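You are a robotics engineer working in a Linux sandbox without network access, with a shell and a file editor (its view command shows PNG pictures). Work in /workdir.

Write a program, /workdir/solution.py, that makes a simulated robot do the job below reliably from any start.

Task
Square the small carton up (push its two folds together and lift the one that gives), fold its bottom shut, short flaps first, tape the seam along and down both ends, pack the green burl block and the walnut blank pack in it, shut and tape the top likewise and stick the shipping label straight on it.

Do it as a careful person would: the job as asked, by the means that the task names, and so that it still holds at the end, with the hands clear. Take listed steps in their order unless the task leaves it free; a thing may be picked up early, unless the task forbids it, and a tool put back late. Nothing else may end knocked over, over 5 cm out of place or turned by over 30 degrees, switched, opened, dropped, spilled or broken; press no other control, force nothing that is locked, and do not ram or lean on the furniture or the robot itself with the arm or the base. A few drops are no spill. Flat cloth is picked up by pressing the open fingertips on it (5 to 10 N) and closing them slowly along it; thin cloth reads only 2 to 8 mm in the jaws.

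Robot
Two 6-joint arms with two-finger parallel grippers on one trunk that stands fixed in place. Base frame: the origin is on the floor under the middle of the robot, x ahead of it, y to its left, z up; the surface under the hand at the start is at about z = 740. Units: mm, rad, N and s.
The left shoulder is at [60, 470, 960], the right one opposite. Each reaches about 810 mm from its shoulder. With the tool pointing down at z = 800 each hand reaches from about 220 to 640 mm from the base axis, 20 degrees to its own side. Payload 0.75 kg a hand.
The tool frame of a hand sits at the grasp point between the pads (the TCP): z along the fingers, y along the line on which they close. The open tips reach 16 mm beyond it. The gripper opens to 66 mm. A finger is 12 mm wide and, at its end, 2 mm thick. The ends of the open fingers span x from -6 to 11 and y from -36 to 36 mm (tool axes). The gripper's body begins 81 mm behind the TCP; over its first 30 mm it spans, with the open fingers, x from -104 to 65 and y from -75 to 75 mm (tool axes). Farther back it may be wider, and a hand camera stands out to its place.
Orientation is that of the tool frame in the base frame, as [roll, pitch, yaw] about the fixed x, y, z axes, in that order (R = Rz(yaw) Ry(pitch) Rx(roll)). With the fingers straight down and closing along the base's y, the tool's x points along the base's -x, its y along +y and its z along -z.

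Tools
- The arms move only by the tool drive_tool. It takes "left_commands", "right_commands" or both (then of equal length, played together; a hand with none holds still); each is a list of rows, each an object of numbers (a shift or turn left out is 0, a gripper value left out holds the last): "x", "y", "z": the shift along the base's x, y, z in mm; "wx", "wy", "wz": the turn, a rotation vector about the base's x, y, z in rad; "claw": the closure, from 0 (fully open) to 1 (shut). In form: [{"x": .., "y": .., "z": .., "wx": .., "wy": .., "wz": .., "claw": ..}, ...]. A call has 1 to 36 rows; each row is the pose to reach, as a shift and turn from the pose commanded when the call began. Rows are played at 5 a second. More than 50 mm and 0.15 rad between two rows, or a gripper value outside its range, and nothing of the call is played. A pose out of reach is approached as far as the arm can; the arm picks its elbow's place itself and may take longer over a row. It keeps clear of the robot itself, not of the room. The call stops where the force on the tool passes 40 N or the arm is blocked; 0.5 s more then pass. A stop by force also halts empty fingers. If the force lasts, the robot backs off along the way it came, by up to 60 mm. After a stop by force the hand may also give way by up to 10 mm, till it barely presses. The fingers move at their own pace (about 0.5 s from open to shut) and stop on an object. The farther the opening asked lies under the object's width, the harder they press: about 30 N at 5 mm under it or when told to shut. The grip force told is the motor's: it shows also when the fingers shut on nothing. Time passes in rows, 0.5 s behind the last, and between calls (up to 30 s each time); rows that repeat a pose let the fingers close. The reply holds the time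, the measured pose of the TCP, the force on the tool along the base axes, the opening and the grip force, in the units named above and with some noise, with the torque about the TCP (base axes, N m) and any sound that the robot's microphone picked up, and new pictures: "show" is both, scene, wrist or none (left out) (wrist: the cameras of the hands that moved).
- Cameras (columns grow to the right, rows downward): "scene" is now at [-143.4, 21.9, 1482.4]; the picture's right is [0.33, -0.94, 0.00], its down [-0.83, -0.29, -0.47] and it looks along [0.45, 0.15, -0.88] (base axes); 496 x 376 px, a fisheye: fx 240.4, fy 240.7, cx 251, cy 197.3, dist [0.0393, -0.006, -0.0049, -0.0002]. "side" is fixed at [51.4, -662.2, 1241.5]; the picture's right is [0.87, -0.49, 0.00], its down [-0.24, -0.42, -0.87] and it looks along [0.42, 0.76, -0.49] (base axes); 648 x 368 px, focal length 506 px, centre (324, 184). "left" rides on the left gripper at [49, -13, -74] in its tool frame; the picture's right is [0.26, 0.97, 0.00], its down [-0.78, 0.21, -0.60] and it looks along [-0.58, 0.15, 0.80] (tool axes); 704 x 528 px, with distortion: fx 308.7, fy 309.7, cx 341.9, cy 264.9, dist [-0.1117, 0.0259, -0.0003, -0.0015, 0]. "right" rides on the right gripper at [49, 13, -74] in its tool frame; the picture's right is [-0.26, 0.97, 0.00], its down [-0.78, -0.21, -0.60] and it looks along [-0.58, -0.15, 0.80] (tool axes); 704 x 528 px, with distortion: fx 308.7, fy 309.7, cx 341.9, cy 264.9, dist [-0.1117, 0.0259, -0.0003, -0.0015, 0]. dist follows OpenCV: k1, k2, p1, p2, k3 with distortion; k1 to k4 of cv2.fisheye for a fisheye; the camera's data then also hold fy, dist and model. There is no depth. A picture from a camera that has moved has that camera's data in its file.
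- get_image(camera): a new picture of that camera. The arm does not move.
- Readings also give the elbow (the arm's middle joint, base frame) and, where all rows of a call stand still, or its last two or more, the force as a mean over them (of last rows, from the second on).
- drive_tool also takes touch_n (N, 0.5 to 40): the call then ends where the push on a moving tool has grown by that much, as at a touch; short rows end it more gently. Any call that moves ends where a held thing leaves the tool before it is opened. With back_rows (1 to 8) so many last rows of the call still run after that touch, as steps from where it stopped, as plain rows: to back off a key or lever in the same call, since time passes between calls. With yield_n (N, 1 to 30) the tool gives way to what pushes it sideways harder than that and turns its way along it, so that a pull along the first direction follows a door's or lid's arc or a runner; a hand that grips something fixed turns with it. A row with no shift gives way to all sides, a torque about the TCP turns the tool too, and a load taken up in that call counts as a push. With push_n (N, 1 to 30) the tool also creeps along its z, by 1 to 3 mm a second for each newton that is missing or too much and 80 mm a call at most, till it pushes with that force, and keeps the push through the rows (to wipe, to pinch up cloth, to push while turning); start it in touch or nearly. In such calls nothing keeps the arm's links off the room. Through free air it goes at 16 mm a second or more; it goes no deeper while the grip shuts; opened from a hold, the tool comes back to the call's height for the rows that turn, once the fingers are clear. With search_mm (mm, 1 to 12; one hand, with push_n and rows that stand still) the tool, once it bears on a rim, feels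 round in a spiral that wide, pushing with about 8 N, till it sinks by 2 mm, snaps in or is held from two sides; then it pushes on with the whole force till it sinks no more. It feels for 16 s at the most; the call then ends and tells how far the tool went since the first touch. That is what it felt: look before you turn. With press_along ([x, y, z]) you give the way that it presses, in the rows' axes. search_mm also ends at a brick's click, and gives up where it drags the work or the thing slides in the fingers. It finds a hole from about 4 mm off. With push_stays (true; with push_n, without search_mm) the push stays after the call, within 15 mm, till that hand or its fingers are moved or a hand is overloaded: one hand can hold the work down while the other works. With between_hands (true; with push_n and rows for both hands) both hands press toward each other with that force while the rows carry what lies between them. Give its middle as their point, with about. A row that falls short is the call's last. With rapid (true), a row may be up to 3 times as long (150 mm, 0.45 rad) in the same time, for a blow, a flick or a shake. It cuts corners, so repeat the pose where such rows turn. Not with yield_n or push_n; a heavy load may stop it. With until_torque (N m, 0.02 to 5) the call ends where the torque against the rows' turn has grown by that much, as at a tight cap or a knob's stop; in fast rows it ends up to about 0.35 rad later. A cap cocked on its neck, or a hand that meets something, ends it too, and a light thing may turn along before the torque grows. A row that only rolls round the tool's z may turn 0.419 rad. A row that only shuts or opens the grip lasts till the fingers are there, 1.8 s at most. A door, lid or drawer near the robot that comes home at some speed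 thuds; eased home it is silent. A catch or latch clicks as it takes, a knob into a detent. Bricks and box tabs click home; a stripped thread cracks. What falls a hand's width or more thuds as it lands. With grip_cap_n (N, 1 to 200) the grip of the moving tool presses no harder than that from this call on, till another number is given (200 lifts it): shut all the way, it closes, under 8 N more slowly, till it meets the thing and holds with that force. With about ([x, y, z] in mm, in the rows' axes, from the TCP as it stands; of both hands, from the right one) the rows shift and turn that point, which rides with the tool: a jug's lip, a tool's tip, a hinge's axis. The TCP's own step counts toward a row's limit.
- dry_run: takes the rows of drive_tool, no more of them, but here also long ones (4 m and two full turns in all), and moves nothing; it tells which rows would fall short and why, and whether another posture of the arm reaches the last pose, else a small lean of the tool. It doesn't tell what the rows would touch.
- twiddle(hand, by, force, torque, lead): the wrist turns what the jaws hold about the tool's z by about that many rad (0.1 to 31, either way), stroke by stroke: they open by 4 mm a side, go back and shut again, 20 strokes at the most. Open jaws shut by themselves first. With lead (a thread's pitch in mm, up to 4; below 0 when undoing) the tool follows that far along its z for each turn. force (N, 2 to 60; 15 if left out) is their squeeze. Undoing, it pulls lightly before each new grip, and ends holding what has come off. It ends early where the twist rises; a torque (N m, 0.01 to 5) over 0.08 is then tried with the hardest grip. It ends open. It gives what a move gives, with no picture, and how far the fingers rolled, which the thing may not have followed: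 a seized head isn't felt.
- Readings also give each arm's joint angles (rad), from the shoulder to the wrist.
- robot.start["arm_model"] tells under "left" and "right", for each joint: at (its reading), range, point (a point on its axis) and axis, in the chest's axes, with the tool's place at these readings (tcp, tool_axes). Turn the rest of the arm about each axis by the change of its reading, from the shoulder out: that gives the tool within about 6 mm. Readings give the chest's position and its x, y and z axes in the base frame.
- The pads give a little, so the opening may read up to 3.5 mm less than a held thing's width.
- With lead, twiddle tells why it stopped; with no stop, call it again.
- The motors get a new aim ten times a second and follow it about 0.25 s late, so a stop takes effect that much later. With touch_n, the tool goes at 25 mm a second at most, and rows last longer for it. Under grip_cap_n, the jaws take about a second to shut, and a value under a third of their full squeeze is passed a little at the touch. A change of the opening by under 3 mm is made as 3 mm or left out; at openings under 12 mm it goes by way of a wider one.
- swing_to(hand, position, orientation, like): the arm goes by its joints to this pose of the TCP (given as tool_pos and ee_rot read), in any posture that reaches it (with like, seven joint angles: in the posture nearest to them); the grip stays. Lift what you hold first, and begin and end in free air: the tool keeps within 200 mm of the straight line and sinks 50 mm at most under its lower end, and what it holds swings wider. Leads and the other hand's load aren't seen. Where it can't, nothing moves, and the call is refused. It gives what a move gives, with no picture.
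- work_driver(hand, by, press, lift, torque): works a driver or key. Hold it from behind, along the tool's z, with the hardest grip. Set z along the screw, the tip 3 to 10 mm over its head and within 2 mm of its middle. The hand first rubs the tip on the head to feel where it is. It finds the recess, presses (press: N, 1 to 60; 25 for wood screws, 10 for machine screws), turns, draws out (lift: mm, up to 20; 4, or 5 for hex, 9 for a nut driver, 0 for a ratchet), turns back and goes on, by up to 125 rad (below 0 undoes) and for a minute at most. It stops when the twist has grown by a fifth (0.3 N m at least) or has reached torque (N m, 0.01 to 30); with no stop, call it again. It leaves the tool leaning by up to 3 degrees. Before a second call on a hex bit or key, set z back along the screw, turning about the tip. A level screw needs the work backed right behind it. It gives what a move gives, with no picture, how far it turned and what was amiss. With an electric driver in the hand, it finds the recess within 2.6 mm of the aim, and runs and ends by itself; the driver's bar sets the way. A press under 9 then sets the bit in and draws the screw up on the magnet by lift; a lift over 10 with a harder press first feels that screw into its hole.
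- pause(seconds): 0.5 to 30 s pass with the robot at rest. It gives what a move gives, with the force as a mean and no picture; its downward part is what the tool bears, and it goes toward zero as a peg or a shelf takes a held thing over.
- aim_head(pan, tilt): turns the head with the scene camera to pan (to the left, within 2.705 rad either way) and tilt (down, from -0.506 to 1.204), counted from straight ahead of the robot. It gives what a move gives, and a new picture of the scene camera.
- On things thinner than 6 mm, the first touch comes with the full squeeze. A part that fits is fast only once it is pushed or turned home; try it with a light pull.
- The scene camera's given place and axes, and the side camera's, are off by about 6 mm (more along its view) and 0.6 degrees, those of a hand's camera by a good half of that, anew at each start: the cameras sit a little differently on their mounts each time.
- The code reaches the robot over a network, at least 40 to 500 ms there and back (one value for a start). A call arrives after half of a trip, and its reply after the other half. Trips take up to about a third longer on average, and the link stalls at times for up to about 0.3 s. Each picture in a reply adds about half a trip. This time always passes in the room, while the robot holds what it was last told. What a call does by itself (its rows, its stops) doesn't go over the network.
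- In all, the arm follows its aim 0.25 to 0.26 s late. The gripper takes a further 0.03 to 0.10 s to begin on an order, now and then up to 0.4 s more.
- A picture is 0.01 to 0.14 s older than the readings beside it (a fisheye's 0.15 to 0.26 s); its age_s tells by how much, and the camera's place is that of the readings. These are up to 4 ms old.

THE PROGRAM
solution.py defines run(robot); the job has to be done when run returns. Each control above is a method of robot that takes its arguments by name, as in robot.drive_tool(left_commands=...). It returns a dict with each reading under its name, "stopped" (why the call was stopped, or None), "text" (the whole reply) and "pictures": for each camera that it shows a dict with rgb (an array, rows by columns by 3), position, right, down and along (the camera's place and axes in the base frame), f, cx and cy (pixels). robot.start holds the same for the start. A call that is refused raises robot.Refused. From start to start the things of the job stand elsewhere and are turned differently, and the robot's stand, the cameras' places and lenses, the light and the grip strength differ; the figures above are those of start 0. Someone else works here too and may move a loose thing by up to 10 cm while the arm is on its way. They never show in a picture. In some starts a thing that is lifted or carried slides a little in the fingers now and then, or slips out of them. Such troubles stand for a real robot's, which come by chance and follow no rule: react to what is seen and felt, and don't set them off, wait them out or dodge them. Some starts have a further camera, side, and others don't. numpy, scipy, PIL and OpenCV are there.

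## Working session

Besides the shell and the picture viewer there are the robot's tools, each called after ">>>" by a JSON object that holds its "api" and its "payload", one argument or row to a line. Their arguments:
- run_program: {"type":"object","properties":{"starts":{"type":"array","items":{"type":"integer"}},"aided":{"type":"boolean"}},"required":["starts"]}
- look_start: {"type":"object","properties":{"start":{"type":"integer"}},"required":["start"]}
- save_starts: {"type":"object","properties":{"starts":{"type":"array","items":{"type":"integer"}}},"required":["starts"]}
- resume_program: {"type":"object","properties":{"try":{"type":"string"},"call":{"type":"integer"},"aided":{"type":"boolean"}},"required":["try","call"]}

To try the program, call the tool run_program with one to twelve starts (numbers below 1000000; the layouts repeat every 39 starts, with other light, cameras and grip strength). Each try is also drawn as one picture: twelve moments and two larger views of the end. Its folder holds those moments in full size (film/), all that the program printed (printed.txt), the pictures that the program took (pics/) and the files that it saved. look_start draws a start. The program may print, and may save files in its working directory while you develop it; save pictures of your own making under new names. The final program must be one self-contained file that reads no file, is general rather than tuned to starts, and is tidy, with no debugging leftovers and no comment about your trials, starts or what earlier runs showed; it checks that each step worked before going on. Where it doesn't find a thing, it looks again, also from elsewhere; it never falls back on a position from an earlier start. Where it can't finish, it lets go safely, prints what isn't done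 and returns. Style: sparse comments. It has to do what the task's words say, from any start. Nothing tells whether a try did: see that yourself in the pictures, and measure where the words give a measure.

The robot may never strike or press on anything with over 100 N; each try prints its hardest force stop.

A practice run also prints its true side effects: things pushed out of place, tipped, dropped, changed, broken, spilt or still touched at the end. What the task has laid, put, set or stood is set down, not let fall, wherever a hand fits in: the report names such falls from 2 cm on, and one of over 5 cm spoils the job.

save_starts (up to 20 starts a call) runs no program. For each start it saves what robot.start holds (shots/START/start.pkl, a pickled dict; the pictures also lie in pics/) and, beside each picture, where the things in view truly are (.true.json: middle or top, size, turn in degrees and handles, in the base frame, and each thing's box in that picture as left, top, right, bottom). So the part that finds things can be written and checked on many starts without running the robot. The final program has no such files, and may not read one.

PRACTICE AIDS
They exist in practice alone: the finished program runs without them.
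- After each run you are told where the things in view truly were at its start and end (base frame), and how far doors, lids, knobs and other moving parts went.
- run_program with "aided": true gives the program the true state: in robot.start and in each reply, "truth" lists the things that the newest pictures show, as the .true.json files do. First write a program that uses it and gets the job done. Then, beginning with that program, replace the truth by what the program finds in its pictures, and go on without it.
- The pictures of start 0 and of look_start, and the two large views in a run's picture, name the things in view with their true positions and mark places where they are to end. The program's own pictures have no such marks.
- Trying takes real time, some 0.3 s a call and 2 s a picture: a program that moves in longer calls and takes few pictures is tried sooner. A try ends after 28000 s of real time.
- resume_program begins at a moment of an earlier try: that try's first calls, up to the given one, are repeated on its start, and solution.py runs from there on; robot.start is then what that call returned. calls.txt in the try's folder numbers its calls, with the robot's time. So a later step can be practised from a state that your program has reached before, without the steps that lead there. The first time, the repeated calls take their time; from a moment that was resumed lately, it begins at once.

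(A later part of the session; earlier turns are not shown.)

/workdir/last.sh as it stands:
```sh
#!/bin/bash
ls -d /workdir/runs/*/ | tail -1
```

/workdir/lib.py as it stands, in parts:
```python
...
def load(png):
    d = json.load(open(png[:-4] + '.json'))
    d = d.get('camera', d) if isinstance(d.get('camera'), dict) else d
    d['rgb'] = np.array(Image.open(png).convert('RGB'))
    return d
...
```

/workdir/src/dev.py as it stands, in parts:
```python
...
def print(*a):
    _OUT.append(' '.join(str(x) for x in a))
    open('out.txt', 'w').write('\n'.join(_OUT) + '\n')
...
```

```bash
cd /workdir && cat src/dev.py mk.sh o.sh lg.py mockall.sh mf.sh; ls runs | tail -20
```

```text
import sys, pickle, json, traceback, time as _time
np.set_printoptions(precision=1, suppress=True, linewidth=200)
LOG, _OUT = [], []
def print(*a):
    _OUT.append(' '.join(str(x) for x in a))
    open('out.txt', 'w').write('\n'.join(_OUT) + '\n')
note = print
def I(a): return str(np.round(a).astype(int).tolist()).replace(',', '')
class Spy:
    def __init__(self, robot):
        self.r, self.start, self.Refused, self.n, self.k = robot, robot.start, robot.Refused, 0, 0
        self.truth = {t['name']: t for t in robot.start.get('truth', [])}
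        self.fresh = self.last = robot.start
        self.seen = {}
    def __getattr__(self, name):
        f = getattr(self.r, name)
        def g(**a):
            r = f(**a)
            self.n += 1; self.k += 1
            self.fresh = r
            if 'left_tool_pos' in r: self.last = r
            if 'truth' in r: self.seen = {t['name']: t for t in r.get('truth', [])}
            for t in r.get('truth', []): self.truth[t['name']] = t
            LOG.append(dict(n=self.n, k=self.k, name=name, args=a, reply={k: v for k, v in r.items() if k != 'pictures'},
                            pics={c: {k: v for k, v in p.items() if k != 'rgb'} for c, p in r.get('pictures', {}).items()}))
            if r.get('stopped') and 'as much as was asked' not in r['stopped']: print('  [%d] STOPPED %s' % (self.n, r['stopped'][:70]))
            for k in r:
                if ('heard' in k or 'reach' in k) and 'rip' not in str(r[k]): print('  [%d] %s: %s' % (self.n, k, str(r[k])[:90]))
            return r
        return g
NAMES = ['front', 'left', 'back', 'right']
def true_frame(rig):
    seen, mem = rig.robot.seen, rig.robot.truth
    get = lambda n, d=0: mem['small carton ' + n]['now'] if 'small carton ' + n in mem else d
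    ang = next((seen['small carton %s wall' % n]['now'] if n != 'back' else 180 - seen['small carton back wall']['now'] for n in NAMES[1:] if 'small carton %s wall' % n in seen), get('left wall', 90))
    up, lo = [get(n + ' top flap') for n in NAMES], [get(n + ' bottom flap') for n in NAMES]
    names = ['small carton'] + ['small carton %s wall' % n for n in NAMES[1:]] + ['small carton %s %s flap' % (n, e) for e in ('top', 'bottom') for n in NAMES]
    pairs = [(P[0][:3, 3], seen[n]['centre']) for n, P in zip(names, panels(ang, up, lo)) if n in seen]
    if len(pairs) < 3: return None
    A, B = (np.array(a, float) for a in zip(*pairs))
    Rm = Rotation.align_vectors(B - B.mean(0), A - A.mean(0))[0].as_matrix()
    return pose(B.mean(0) - Rm @ A.mean(0), Rm), ang, up, lo
def true_carton(rig):
    t = true_frame(rig)
    if t is None: return None
    F, ang, up, lo = t
    if F[2, 1] > 0.99:
        C = F @ pose((75 * math.cos(math.radians(ang)), 0, 0), LYING.T)
        return Carton('lying', (*C[:2, 3], heading(C), ang, 0, *up))
    if F[2, 2] < -0.99:
        C = F @ pose(R=rot(Y, 180)); b = Carton('on flaps', (*F[:2, 3], heading(C), 180 - ang, F[2, 3] - 866.5, lo[0], lo[3], lo[2], lo[1]))
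    elif F[2, 2] > 0.99: b = Carton('on bottom', (*F[:2, 3], heading(F), ang, F[2, 3] - 794.1, *up))
    else: return None
    if not -135 < b.yaw < 45: b = Carton(b.stance, (*b.state[:2], (b.yaw + 360) % 360 - 180, *b.state[3:5], *np.roll(b.flaps, 2)))
    return b
def tbox(rig):
    b = true_carton(rig)
    if b is not None: return '%s %s' % (b.stance[-5:], I(b.state))
    t = true_frame(rig)
    return '?' if t is None else 'TILTED %s z%s ang%.0f' % (I(t[0][:3, 3]), I(t[0][:3, 2] * 100), t[1])
def head(rig): return '[%d t%.0f]' % (rig.robot.n, rig.last['time_s'])
def state(rig, tag='', more=''):
    print(head(rig), tag, *('| %s e%s F%s g%.0f' % (a.side[0].upper(), I(a.read[:3, 3] - a.goal[:3, 3]), I(a.force), a.opening) for a in (rig.left, rig.right)), more)
def snap(rig, tag=''):
    state(rig, tag, tbox(rig))
def csnap(rig, box, found):
    print(head(rig), 'see', box.stance[-5:], I(box.state), '%.2f' % found, 'true', tbox(rig))
def tthing(rig, n):
    t = rig.robot.seen.get(n)
    return '-' if t is None else '%s y%d t%d' % (I(t['centre']), t['yaw'], t['tilt'])
def bsnap(rig, blocks):
    print(head(rig), *('%s %s y%d true %s;' % (n[:5], I(A[:3, 3]), heading(A), tthing(rig, n)) for n, A in blocks.items()))
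def hsnap(rig, tag):
    if SNAPS:
        rig.picture('left'); print(head(rig), tag, 'L', I(rig.left.read[:3, 3]), 'g%.0f' % rig.left.opening, *(tthing(rig, n) for n in BLOCKS))
def lsnap(rig, tag):
    if SNAPS:
        rig.picture('left'); t = tthing(rig, 'shipping label'); rig.picture('scene'); state(rig, tag, t + ' ' + tthing(rig, 'shipping label'))
        if 'side' in SIDE: rig.picture('side')
def gsnap(rig, tag):
    R = rig.right
    if not SNAPS: return
    rig.picture('scene')
    b, t = true_carton(rig), rig.robot.seen.get('red tape gun')
    s = '%s %s: %s' % (head(rig), tag, tbox(rig))
    if t is None and SNAPS > 1:
        rig.picture('right'); t = rig.robot.seen.get('red tape gun')
    if b is not None and t is not None:
        c, h = np.array(t['centre'], float), np.array(t['handles'][0], float)
        Rm = Rotation.align_vectors([unit(h - c), R.read[:3, 1]], [unit(vec(-94, -17, 0)), GUN_GRIP[:3, 1]], weights=[10, 1])[0].as_matrix()
        G = pose(c - Rm @ vec(0, 0, 29), Rm); W, rel = inv(b.rim) @ G, inv(G) @ R.read
        s += ' | roller %s lean %.0f roll %.0f | grip %s phi %.0f pry %.0f' % (I(apply(W, ROLLER) - CARD * Z), math.degrees(math.atan2(-W[0, 0], -W[2, 0])), math.degrees(math.asin(W[1, 0])), I(rel[:3, 3]), math.degrees(math.atan2(rel[0, 2], -rel[2, 2])), math.degrees(math.asin(rel[0, 1])))
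    Bt = (b.rim if b is not None else np.eye(4))[:3, :3].T
    print(s, 'g%.0f e%s F%s M%s' % (R.opening, I(Bt @ (R.read[:3, 3] - R.goal[:3, 3])), I(Bt @ R.force), I(Bt @ R.moment / 10)))
SIDE = []
def run(robot):
    spy = Spy(robot)
    SIDE.extend(robot.start.get('pictures', {}))
    job = Job(spy); rig = job.rig
    first = 0
    if RESUME:
        d = pickle.load(open(RESUME, 'rb')); first = d['step']
        job.__dict__.update(d['job']); job.eyes.mount = d['mount']; rig.obstacles = d['obstacles']; spy.k = spy.n = d['k']; spy.truth = {**d['truth'], **spy.truth}; SIDE.extend(d['side'])
        if 'box' in d: job.box = job.tumbled = Carton(*d['box'])
        for a in (rig.left, rig.right): a.__dict__.update(d[a.side])
    try:
        for k, (name, step) in list(enumerate(job.steps()))[first:]:
            d = dict(step=k, job={n: v for n, v in job.__dict__.items() if n not in ('rig', 'eyes', 'box', 'tumbled')}, mount=job.eyes.mount, obstacles=rig.obstacles, k=spy.k, truth=spy.truth, side=SIDE,
                     **{a.side: {n: v for n, v in a.__dict__.items() if n != 'rig'} for a in (rig.left, rig.right)})
            if job.box: d['box'] = job.box.stance, job.box.state
            pickle.dump(d, open('state_%d.pkl' % k, 'wb'))
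            print('== %d %s: call %d t=%.0f' % (k, name, spy.k, rig.last['time_s']))
            if k > LAST: break
            job.attempt(step)
        print('== END t=%.0f' % rig.last['time_s'])
    except Exception:
        e = sys.exc_info(); print('EXC', repr(e[1]), [(f.name, f.lineno) for f in traceback.extract_tb(e[2])][-5:])
    finally:
        pickle.dump(LOG, open('log.pkl', 'wb'))
#!/bin/bash
# mk.sh final | mk.sh SNAPS LAST [RUN STEP] [extra.py via $EX]
cd /workdir; S="src/a_core.py src/b_robot.py src/c_carton.py src/d1_fit.py src/d2_eyes.py src/e_moves.py src/f_job.py"
if [ "$1" = final ]; then cat $S | grep -Ev '^\s*(note|state|[a-z]?snap)\(' > solution.py
else R=None; [ -n "$3" ] && R="'$(ls -d /workdir/runs/$3*)/state_$4.pkl'"
 (cat $S src/dev.py $EX; echo "SNAPS, LAST, RESUME = $1, $2, $R") > solution.py; fi
python3 -m py_compile solution.py
#!/bin/bash
# o.sh N [pattern to drop]: out.txt of the last N tries
cd /workdir; for d in $(ls -dtr runs/* | tail -${1:-1}); do echo "#### $d"; grep -Ev "${2:-slack|load}" $d/out.txt | sed 's/(the readings are.*//' | cut -c1-210; done
import pickle,sys,subprocess,numpy as np
d=subprocess.getoutput('./last.sh') if len(sys.argv)<4 else sys.argv[3]
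for e in pickle.load(open(d+'/log.pkl','rb')):
    r=e['reply']
    if int(sys.argv[1])<=e['n']<=int(sys.argv[2]) and e['name']!='get_image':
        f=lambda k:str(np.round(r[k]).astype(int).tolist()).replace(',','')
        print(e['n'],e['name'][:5],'L',f('left_tool_pos'),f('left_contact_force'),'R',f('right_tool_pos'),f('right_contact_force'),(r.get('stopped') or '')[:30])
#!/bin/bash
cd /workdir; (python3 mock.py ${1:-1} $(seq 0 19) > /tmp/m1.txt 2>&1 & python3 mock.py ${1:-1} $(seq 20 38) > /tmp/m2.txt 2>&1; wait); cat /tmp/m1.txt /tmp/m2.txt
#!/bin/bash
# mf.sh pattern: mock findings that match
python3 - "$1" <<'P'
import re,sys
for l in open('/tmp/all.txt'):
    n,_,r=l.partition(' '); h=[x.strip() for x in r.split(';') if re.search(sys.argv[1],x)]
    if h: print(n,'; '.join(h)[:260])
P
059_start32
060_start32
061_start32
062_start32
063_start32
064_start32
065_start32
066_start8
067_start32
068_start32
069_start32
070_start32
071_start32
072_start32
073_start1
073_start12
073_start3
074_start3
075_start3
076_start3
```

```bash
cd /workdir && ./o.sh 1 && python3 lg.py 84 100 runs/076_start3; ls runs/076_start3 runs/076_start3/film; cat ex/crack.py
```

```text
#### runs/076_start3
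== 2 square the carton up: call 36 t=65
[37 t65] green [316 238 762] y13 true [315 236 779] y-169 t0; walnu [316 238 740] y13 true [317 241 751] y10 t0;
[38 t65] see lying [397 -136 0 2 0 0 0 0 0] 1.00 true ?
[45 t80] see lying [362 -133 -2 2 0 0 0 0 0] 1.00 true lying [360 -134 -2 2 0 0 0 0 0]
[53 t100] pressed [ -1.5 131.2  -0. ] [   2.7 -252.2    0.6] | L e[-3 2 0] F[1 27 10] g40 | R e[6 1 3] F[3 -27 -1] g39 
[54 t104] arc | L e[-3 4 0] F[2 16 10] g40 | R e[8 -25 1] F[-3 -29 8] g39 TILTED [360 -182 801] z[100 2 0] ang2
[57 t108] see lying [361 -115 0 2 0 1 -1 -1 0] 0.81 true lying [358 -114 0 2 0 0 0 0 0]
  FAILED: the folds didn't open
[65 t123] see lying [361 -115 0 2 0 1 -1 -1 0] 0.80 true ?
[66 t123] green [315 237 762] y13 true [315 236 779] y-169 t0; walnu [315 237 740] y13 true [317 241 751] y10 t0;
[67 t123] see lying [360 -114 0 2 0 0 0 0 0] 1.00 true ?
[74 t140] see lying [355 -134 -2 2 0 0 0 0 0] 1.00 true lying [353 -134 -2 2 0 0 0 0 0]
[85 t163] pressed [ -3.3 130.    0.2] [   9.  -251.6   13. ] | L e[-3 1 0] F[2 23 8] g40 | R e[5 1 3] F[2 -25 -1] g39 
[86 t167] arc | L e[-5 1 0] F[4 6 5] g39 | R e[1 12 4] F[0 -5 0] g40 lying [354 -123 1 54 0 0 0 0 0]
[89 t171] see lying [350 -123 0 22 0 0 -2 0 0] 0.78 true lying [353 -122 1 17 0 0 0 0 0]
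  [95] STOPPED stopped in row 16 (right hand): the force on the tool passed its limit
  FAILED: stopped in row 16 (right hand): the force on the tool passed its limit at 44 N 
[103 t199] see lying [357 -97 2 19 0 0 -2 2 0] 0.77 true ?
  [107] STOPPED stopped in row 16 (right hand): the force on the tool passed its limit
  FAILED: stopped in row 16 (right hand): the force on the tool passed its limit at 44 N 
[115 t228] see lying [366 -72 4 17 0 0 -2 1 0] 0.79 true ?
  [117] STOPPED stopped in row 5 (left hand): the force on the tool passed its limit a
  FAILED: stopped in row 5 (left hand): the force on the tool passed its limit at 41 N 
[125 t252] see lying [366 -72 4 18 0 0 -1 1 0] 0.79 true ?
  [127] STOPPED stopped in row 5 (left hand): the force on the tool passed its limit a
  FAILED: stopped in row 5 (left hand): the force on the tool passed its limit at 40 N 
EXC Failed('stopped in row 5 (left hand): the force on the tool passed its limit at 40 N 
84 drive L [357 6 753] [2 0 11] R [359 -394 766] [-2 -10 1] 
85 drive L [356 7 753] [2 23 8] R [353 -392 770] [2 -25 -1] 
86 drive L [355 7 753] [4 6 5] R [350 -324 882] [0 -5 0] 
87 drive L [353 7 753] [3 -4 6] R [354 -390 803] [1 1 2] 
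88 drive L [356 29 823] [2 -2 -1] R [351 -445 862] [-1 0 -2] 
90 drive L [344 15 822] [-1 0 -2] R [357 -395 848] [-2 1 1] 
91 swing L [348 12 818] [-2 2 1] R [357 -395 848] [-3 0 1] 
92 swing L [349 12 818] [-2 2 1] R [355 -394 845] [0 0 2] 
93 drive L [349 12 763] [0 1 1] R [354 -359 803] [1 0 1] 
94 drive L [349 12 761] [1 0 2] R [354 -360 803] [0 -1 1] stopped in row 1 (left hand): 
95 drive L [352 21 760] [-1 1 1] R [369 -311 887] [1 -2 1] stopped in row 16 (right hand)
96 drive L [352 21 760] [0 1 1] R [369 -312 885] [-1 -2 0] 
97 drive L [352 21 760] [0 0 1] R [362 -347 1005] [0 1 -2] 
98 drive L [352 20 761] [-1 2 1] R [362 -347 1006] [-1 0 -1] 
99 drive L [347 55 878] [1 -2 -1] R [362 -347 1006] [0 1 -2] 
100 drive L [265 419 1094] [1 0 0] R [267 -422 1088] [0 -1 -2] 
runs/076_start3:
calls.txt
film
film.png
log.pkl
out.txt
pics
printed.txt
solution.py
state_2.pkl

runs/076_start3/film:
00_65s.png
01_66s.png
02_80s.png
03_98s.png
04_116s.png
05_125s.png
06_133s.png
07_161s.png
08_181s.png
09_213s.png
10_241s.png
11_276s.png
def probe(rig, C, h, tilt, ltilt, turn=90):
    L, R = rig.left, rig.right
    ey, edges = C[:3, 1], {L: vec(3.5, 0, 16), R: vec(-3.5 * np.sign(turn), 0, 16)}
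    def right(y, z): return C @ tip((0, y, z), tilted("right", tilt, turn), edges[R])
    def places(): return [apply(inv(C), apply(a.read, edges[a])) for a in (L, R)]
    rig.travel({L: left_stop(C, 124, 70, ltilt), R: right(-277, 70)}, {L: 40, R: 40})
    rig.drive({L: [left_stop(C, 124, 14, ltilt)], R: [right(-277, 14)]})
    for a in (L, R): rig.go(a, shifted(a.goal, -28 * Z), touch_n=4)
    rig.drive({L: [L.goal], R: [R.goal]}, efforts={L: -12 * Z, R: -4 * Z})
    l, r = places()
    rig.trim(R, right(-274, r[2] + h), Z); z0 = places()[1][2] - r[2]
    rig.go(R, shifted(R.goal, 36 * ey), speed=30); z1 = places()[1][2] - r[2]
    l[1], r[1] = (p[1] for p in places()); base = r[2]; r[2] = places()[1][2]
    stop = left_stop(C, *l[1:], ltilt)
    rig.drive({L: [stop], R: [right(*r[1:])]}, efforts={L: -14 * ey - 14 * Z, R: 14 * ey}, speed=25)
    out = []
    for f in (14, 19, 24, 29, 34):
        rig.drive({L: [stop], R: [right(r[1], r[2] + 9)]}, efforts={L: -f * ey - 14 * Z, R: f * ey}, speed=25)
        a = true_frame(rig)[1]
        out.append('%d:%.0fN z%.0f a%.1f' % (f, -R.force @ ey, places()[1][2] - base, a))
        if a > 3.5: break
    print('h', h, 'tilt', tilt, ltilt, turn, 'z %.1f %.1f' % (z0, z1), *out)
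    rig.drive({L: [stop], R: [right(*r[1:])]}, efforts={L: -4 * ey - 8 * Z, R: 4 * ey})
    rig.drive({L: [shifted(stop, 15 * ey + 10 * Z), left_stop(C, 150, 70)], R: [right(r[1] - 25, r[2] + 5), right(r[1] - 40, 70)]})
def square_up(self):
    for v in ((7.5, 17, 26), (5.5, 17, 26), (7.5, 17, 33), (0, 0, 26), (0, 10, 26, -90), (9, 17, 26)):
        box = Carton.at("lying", self.find("the flat carton", find_flat), angle=2); self.keep(box)
        drag(self.rig, box.base, shifted(self.flat_spot, -40 * Y), ON_FLAT, self.things())
        box = Carton.at("lying", self.find("the flat carton", find_flat), angle=2); self.keep(box)
        print('start', tbox(self.rig))
        probe(self.rig, box.base, *v)
Job.square_up = square_up
```

```bash
cd /workdir && cat mock.py mock_extra.py lay.py | head -220; cat runs/075_start3/out.txt | cut -c1-200
```

```text
import sys,pickle,subprocess,traceback
src=subprocess.getoutput("cat src/a_core.py src/b_robot.py src/c_carton.py src/d1_fit.py src/d2_eyes.py src/e_moves.py src/f_job.py | grep -Ev '^\\s*(note|state|[a-z]?snap)\\('")
open('/tmp/m.py','w').write(src); exec(compile(src,'/tmp/m.py','exec'))
np.set_printoptions(precision=1,suppress=True,linewidth=200)
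LAY=pickle.load(open('layouts.pkl','rb')); W={}; rng=np.random.default_rng(int(sys.argv[1]))
class Bot:
    class Refused(Exception): pass
    def __init__(s,st): s.start=st
    def __getattr__(s,n): return lambda **a: {'pictures':{'scene':None,'left':None,'right':None}}
_init=Arm.__init__; _read,_q=Arm.read,Arm.q
def init(a,rig,side): a.rig,a.side=rig,side; a._q=_q.fget(a); a.goal=_read.fget(a); a._g=66; _init(a,rig,side)
Arm.__init__=init; Arm.read=property(lambda a:a.goal); Arm.q=property(lambda a:a._q); Arm.force=property(lambda a:-getattr(a,'effort',NO_FORCE)); Arm.opening=property(lambda a:a._g)
def where(): return '/'.join(f.name for f in traceback.extract_stack() if f.filename=='/tmp/m.py' and f.name not in('attempt','go','drive','commands','run','seat','<dictcomp>'))
_commands=Arm.commands
def commands(a,steps):
    out=_commands(a,steps); a._way=[]
    for T,_ in steps: a._q=nearest(a.side,T,a._q); a._way.append(a._q)
    return out
Arm.commands=commands
def low(k,v):
    k=k+' '+where()
    k=k.replace('tip_over/','').replace('fetch/','').replace('square_up/','')
    if v<W['low'].get(k,1e9): W['low'][k]=v
def play(rig,cmds,gaps,**o):
    n=len(next(iter(cmds.values()))); W['t']+=n/5+0.8; job=W['job']
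    ways={a:a._way if a in cmds else [a._q]*n for a in (rig.left,rig.right)}
    for i in range(n):
        (p,r),(c,s)=(a.balls(w[i]) for a,w in ways.items())
        d=(np.linalg.norm(p[:,None]-c,axis=2)-r[:,None]-s).min()
        if d<(-16 if 'fold_long' in where() or 'straddle' in where() else -3): low('arms',d)
        for a,(p,r) in zip(ways,((p,r),(c,s))):
            if a not in cmds: continue
            if margin(ways[a][i])<0.03: low('margin '+a.side,100*margin(ways[a][i]))
            boxes={'feeder':job.feeder[0],'tongue':job.feeder[1],'platform':(pose((-32,0,783)),vec(210,605,50))} if hasattr(job,'feeder') else {}
            if 'label' in where(): boxes.pop('tongue')
            if not any(k in where() for k in('take_block','put')): boxes.update({n[:5]:block_box(n,A) for n,A in W['blocks'].items()})
            for k,b in boxes.items():
                d=(outside(p,*b)-r).min()
                if d<3: low(k+' '+a.side,d)
    for a,g in gaps.items():
        if g is not None: a._g=g or (2 if 'flap' in where() or 'label' in where() else 22)
    if 'touch_n' in o:
        for a in cmds: a.goal=shifted(a.goal,-14*Z)
        return 'as much as was asked'
    return ''
Rig.play=play
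def swing(rig,a,T,like=None): a.lost=False
Rig.swing=swing
Eyes.view=lambda e,p:None; Eyes.calibrate=lambda e,p:True
def jitter(T,mm=6,deg=2.5): return placed(*(T[:2,3]+rng.normal(0,mm,2)),T[2,3],heading(T)+rng.normal(0,deg))
find_table_edge=lambda v:{200:230,250:264,300:312}[W['edge']]; find_label=lambda v:W['label']; find_gun=lambda v:W['gun']; find_flat=lambda v:W['flat']
def find_block(v,n,floor,*a): A=W['blocks'].get(n); return A if A is not None and abs(A[2,3]-floor)<5 else None
def find_carton(v,box,**k):
    if box.stance=='lying' and box.angle<9: return box,0.7
    return Carton.at(box.stance,jitter(box.base,3,1.2),box.flaps,box.angle if box.angle<60 else 90),0.8 if box.stance!='lying' or not 'tip_over' in where() else 0.6
def wrap(name,after):
    f=globals()[name]
    def g(*a,**k): r=f(*a,**k); after(*a,**k); return r
    globals()[name]=g
wrap('drag',lambda rig,C,D,p,b:W.update(flat=jitter(shifted(D,10*Y),4,1.5))); wrap('turn_gun',lambda rig,A,B:W.update(gun=jitter(B,3,2)))
_fetch=Job.fetch
def fetch(j,n): _fetch(j,n); W['blocks'].pop(n); W['held']=n
Job.fetch=fetch
def put(rig,path):
    if 'clear_blocks' in where(): W['pl']=1; (n,A),=W['blocks'].items(); W['blocks'][W['held']]=shifted(A,BLOCKS[n][0][2]*Z)
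wrap('put_block',put)
press_roller=lambda rig,way,f:-16*way*-1
class V:
    hidden=np.zeros((2,2)); image=np.ones((2,2,3))
    def project(s,p): return p
    def sample(s,m,p): return (p[...,0]>W['edge']).astype(float)
_parking=parking; parking=lambda v,A,C:_parking(V(),A,C)
exec(open('mock_extra.py').read())
for s in map(int,sys.argv[2:] or range(39)):
    W.clear(); W.update(LAY[s],low={},t=0); W['blocks']=dict(W['blocks']); job=W['job']=Job(Bot(W['start'])); out=[]
    for name,step in job.steps():
        try: step()
        except Failed as e:
            out.append('FAIL %s in %s'%(e,'/'.join(f.name for f in traceback.extract_tb(e.__traceback__)[1:-1]))); break
    print(s,'P'*bool(W.get('pl')),*out,*('%s %.0f;'%(k.replace('seal/',''),v) for k,v in W['low'].items()))
Eyes.held_gun=lambda e,T,box:T
from plib import *
L={}
for s in range(39):
    eyes,pic,T=shot(s)
    for f in glob.glob(f'shots/{s}/pics/*.true.json'):
        for t in json.load(open(f))['things']: T[t['name']]=t
    v=eyes.view(pic); G,C=find_gun(v),find_flat(v)
    P=lambda n,z,d=0: placed(*T[n]['centre'][:2],z,(T[n]['yaw']+d+90)%180-90)
    if 'small carton' in T: C=P('small carton',740,90)
    st=pickle.load(open(f'shots/{s}/start.pkl','rb')); st.pop('pictures')
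    L[s]=dict(gun=G if G is not None else placed(480,-540,740,5),flat=C,label=P('shipping label',815,90),blocks={n:P(n,740) for n in BLOCKS},start=st,edge={347:200,397:250,447:300}[int(T.get('maple pen blank',{'centre':[397]})['centre'][0])],kit=min([t['centre'][1] for n,t in T.items() if n=='maple pen blank'] or [400]))
pickle.dump(L,open('layouts.pkl','wb'))
== 2 square the carton up: call 36 t=65
     slack -6.0+6.3 F [-3 6 14] -6.0+-1.7 F [-4 -4 21]
     slack 0.3+0.1 F [-6 14 22] -7.7+0.0 F [0 1 14]
start lying [357 -176 -2 2 0 0 0 0 0]
h 7.5 tilt 17 26 90 z 7.5 6.6 14:6N z17 a2.0 19:12N z18 a2.0 24:15N z18 a2.0 29:21N z18 a2.0 34:23N z18 a6.2
     slack -6.0+6.2 F [-3 7 16] -6.0+-1.3 F [-3 -4 21]
     slack 0.2+0.1 F [-7 12 21] -7.3+0.1 F [2 2 11]
start lying [354 -177 -1 2 0 0 0 0 0]
h 5.5 tilt 17 26 90 z 5.7 4.6 14:7N z15 a2.9 19:10N z16 a5.2
     slack -6.0+6.0 F [-2 6 16] -6.0+-1.3 F [-4 -5 21]
     slack -0.0+0.0 F [-5 13 21] -7.3+0.3 F [1 1 12]
start lying [353 -179 -1 2 0 0 0 0 0]
h 7.5 tilt 17 33 90 z 7.4 6.5 14:6N z19 a2.0 19:-0N z20 a2.0 24:-0N z20 a2.0 29:0N z21 a2.0 34:0N z21 a2.0
     slack -6.0+4.5 F [-5 10 17] -6.0+-1.2 F [-2 -5 17]
     slack -1.5+0.1 F [-5 14 21] -7.2+0.1 F [2 1 10]
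start lying [348 -175 2 2 0 0 0 0 0]
h 0 tilt 0 26 90 z 0.3 3.3 14:6N z16 a2.0 19:11N z16 a2.0 24:14N z16 a2.0 29:21N z16 a6.8
     slack -6.0+6.3 F [-3 8 17] -6.0+-0.8 F [-1 1 19]
     slack 0.3+0.1 F [-4 16 23] -6.8+0.1 F [-1 0 14]
start lying [347 -179 2 2 0 0 0 0 0]
h 0 tilt 10 26 -90 z 0.2 1.6 14:7N z11 a2.0 19:11N z13 a2.1 24:17N z13 a2.1 29:19N z13 a2.1 34:25N z13 a2.1
     slack -6.0+6.2 F [-4 7 18] -6.0+-1.4 F [-2 -4 21]
     slack 0.2+0.0 F [-6 16 23] -7.4+0.1 F [0 0 12]
start lying [349 -178 2 2 0 0 0 0 0]
h 9 tilt 17 26 90 z 8.9 7.1 14:8N z18 a2.0 19:12N z18 a2.1 24:14N z18 a2.1 29:19N z19 a6.3
== 3 stand it on end: call 199 t=357
== END t=357
```

View /workdir/runs/076_start3/film.png

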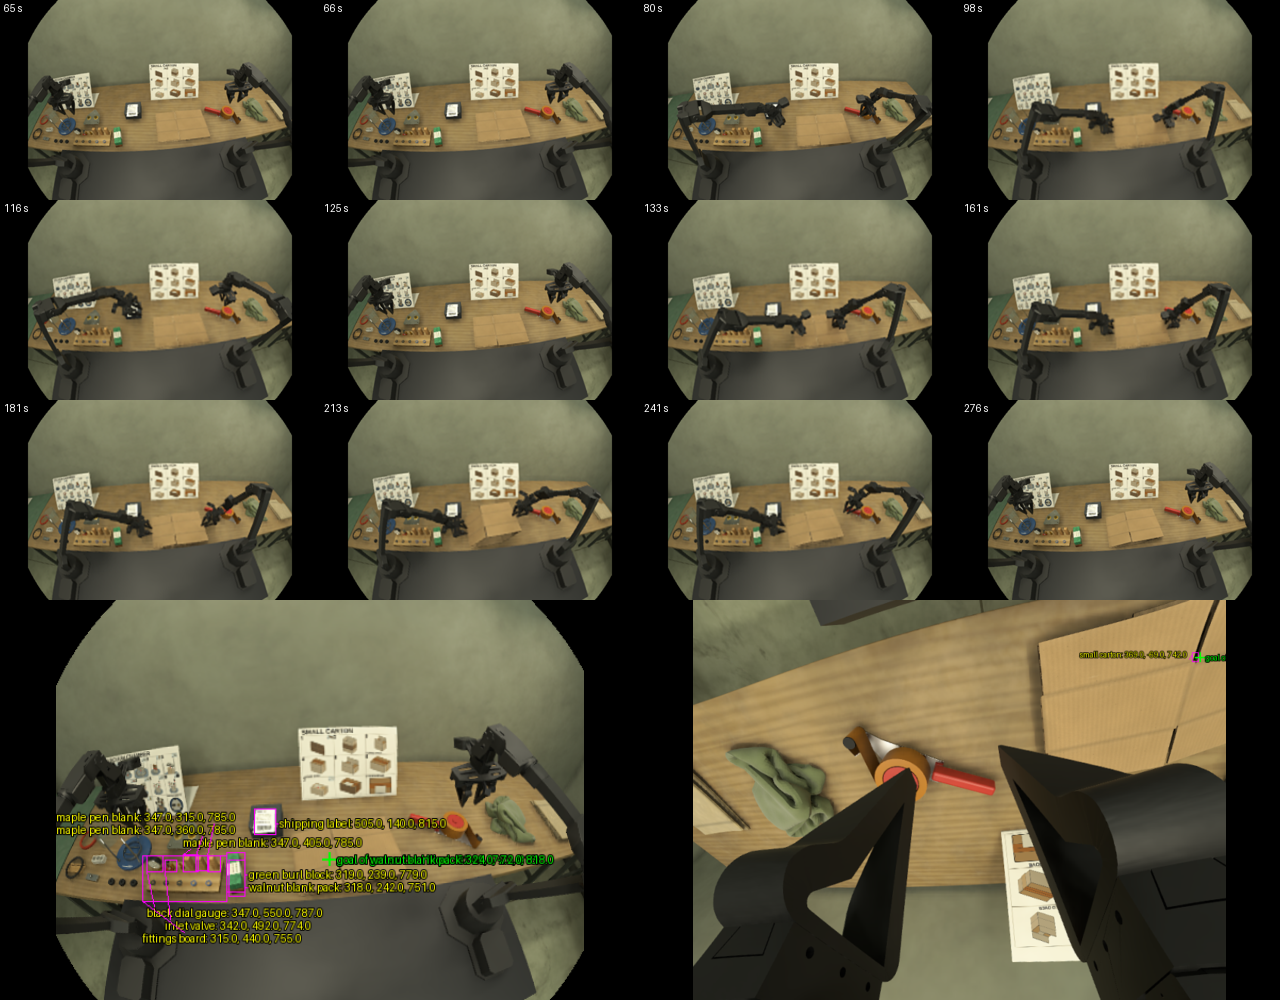

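```bash
cd /workdir && python3 - <<'P'
import pickle,numpy as np
for e in pickle.load(open('runs/076_start3/log.pkl','rb')):
    if e['n'] in (77,78,79,93,94,95,105,106,107,117):
        r=e['reply']; print(e['n'],e['name'],{k:v for k,v in e['args'].items() if 'commands' not in k},[ (k,len(v)) for k,v in e['args'].items() if 'commands' in k], r['left_tool_pos'],r['left_contact_force'],r['left_moment'],r['right_tool_pos'],r['right_contact_force'],r['stopped'])
        for t in r.get('truth',[]):
            if t['name'] in('green burl block','small carton','small carton left wall'): print('    ',t['name'],t.get('centre'),t.get('yaw'),t.get('tilt'),t.get('now'))
P
```

```text
77 drive_tool {} [('left_commands', 2), ('right_commands', 2)] [358.5, 1.2, 763.3] [-1.5, 0.2, 1.1] [0.04, 0.01, -0.01] [350.9, -419.4, 768.1] [-0.7, 0.5, 0.7] None
     small carton [353.0, -134.0, 742.0] -92.0 0 None
     green burl block [315.0, 236.0, 779.0] -169.0 0 None
     small carton left wall [354.0, -99.0, 748.0] None None 2.0
78 drive_tool {'touch_n': 4} [('left_commands', 1)] [357.4, 2.7, 753.1] [-1.2, 1.5, 5.4] [0.01, 0.12, -0.05] [351.2, -419.7, 767.9] [0.1, 0.4, -1.2] stopped in row 1 (left hand): the force on the tool changed by as much as was asked; the commanded pose now lies on the row's line, as far along as the tool got
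     small carton [353.0, -134.0, 742.0] -92.0 0 None
     green burl block [315.0, 236.0, 779.0] -169.0 0 None
     small carton left wall [354.0, -99.0, 748.0] None None 2.0
79 drive_tool {'touch_n': 4} [('right_commands', 1)] [357.6, 2.9, 753.1] [-2.5, 1.6, 5.5] [-0.04, 0.16, -0.1] [351.6, -420.0, 761.1] [0.4, 0.9, 4.4] stopped in row 1 (right hand): the force on the tool changed by as much as was asked; the commanded pose now lies on the row's line, as far along as the tool got
     small carton [353.0, -134.0, 742.0] -92.0 0 None
     green burl block [315.0, 236.0, 779.0] -169.0 0 None
     small carton left wall [354.0, -99.0, 748.0] None None 2.0
93 drive_tool {} [('left_commands', 5), ('right_commands', 5)] [348.9, 12.3, 763.1] [-0.3, 0.8, 1.2] [0.01, 0.04, -0.06] [354.0, -358.9, 803.3] [0.8, -0.2, 1.1] None
     small carton [355.0, -102.0, 743.0] -90.0 0 None
     green burl block [315.0, 236.0, 779.0] -169.0 0 None
     small carton left wall [354.0, -65.0, 762.0] None None 11.4
94 drive_tool {'touch_n': 4} [('left_commands', 1)] [349.3, 11.9, 760.6] [1.0, 0.2, 2.5] [-0.07, 0.08, 0.01] [354.5, -359.7, 802.6] [0.1, -1.0, 0.8] stopped in row 1 (left hand): the force on the tool changed by as much as was asked; the commanded pose now lies on the row's line, as far along as the tool got
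     small carton [355.0, -103.0, 742.0] -90.0 0 None
     green burl block [315.0, 236.0, 779.0] -169.0 0 None
     small carton left wall [355.0, -66.0, 760.0] None None 10.8
95 drive_tool {} [('left_commands', 18), ('right_commands', 18)] [352.2, 20.8, 760.5] [-1.1, 0.8, 0.7] [-0.02, 0.01, -0.02] [368.8, -310.8, 886.7] [1.0, -1.7, 0.9] stopped in row 16 (right hand): the force on the tool passed its limit at 44 N (the readings are from after the stop); the commanded pose is now the measured one
     small carton [363.0, -97.0, 744.0] -87.0 1 None
     green burl block [315.0, 236.0, 779.0] -169.0 0 None
     small carton left wall [359.0, -39.0, 797.0] None None 43.2
105 drive_tool {} [('left_commands', 5), ('right_commands', 5)] [352.0, 37.4, 762.4] [-1.1, 2.5, 1.7] [-0.01, 0.03, -0.04] [369.8, -336.4, 795.7] [1.4, -2.5, 1.5] None
     small carton [362.0, -78.0, 743.0] -88.0 1 None
     green burl block [315.0, 236.0, 779.0] -169.0 0 None
     small carton left wall [361.0, -42.0, 758.0] None None 8.4
106 drive_tool {'touch_n': 4} [('left_commands', 1)] [352.3, 37.3, 759.8] [-0.2, 1.3, 1.6] [-0.05, 0.05, 0.0] [370.0, -336.7, 794.7] [-0.2, -1.1, -0.6] stopped in row 1 (left hand): the force on the tool changed by as much as was asked; the commanded pose now lies on the row's line, as far along as the tool got
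     small carton [363.0, -78.0, 742.0] -88.0 0 None
     green burl block [315.0, 236.0, 779.0] -169.0 0 None
     small carton left wall [362.0, -42.0, 755.0] None None 7.5
107 drive_tool {} [('left_commands', 20), ('right_commands', 20)] [353.6, 44.8, 759.9] [0.2, 1.5, -0.5] [0.02, 0.0, 0.0] [384.1, -285.7, 886.9] [1.0, -1.2, 0.1] stopped in row 16 (right hand): the force on the tool passed its limit at 44 N (the readings are from after the stop); the commanded pose is now the measured one
     small carton [370.0, -73.0, 743.0] -85.0 1 None
     green burl block [315.0, 236.0, 779.0] -169.0 0 None
     small carton left wall [364.0, -14.0, 798.0] None None 44.3
117 drive_tool {} [('left_commands', 5), ('right_commands', 5)] [357.4, 56.1, 779.9] [0.6, -1.4, 4.2] [0.84, 0.11, -0.05] [380.8, -317.5, 791.8] [0.5, 0.5, -1.1] stopped in row 5 (left hand): the force on the tool passed its limit at 41 N (the readings are from after the stop); the commanded pose is now the measured one
     small carton [369.0, -70.0, 742.0] -86.0 0 None
     green burl block [317.0, 239.0, 779.0] -169.0 0 None
     small carton left wall [366.0, -33.0, 763.0] None None 13.1
```

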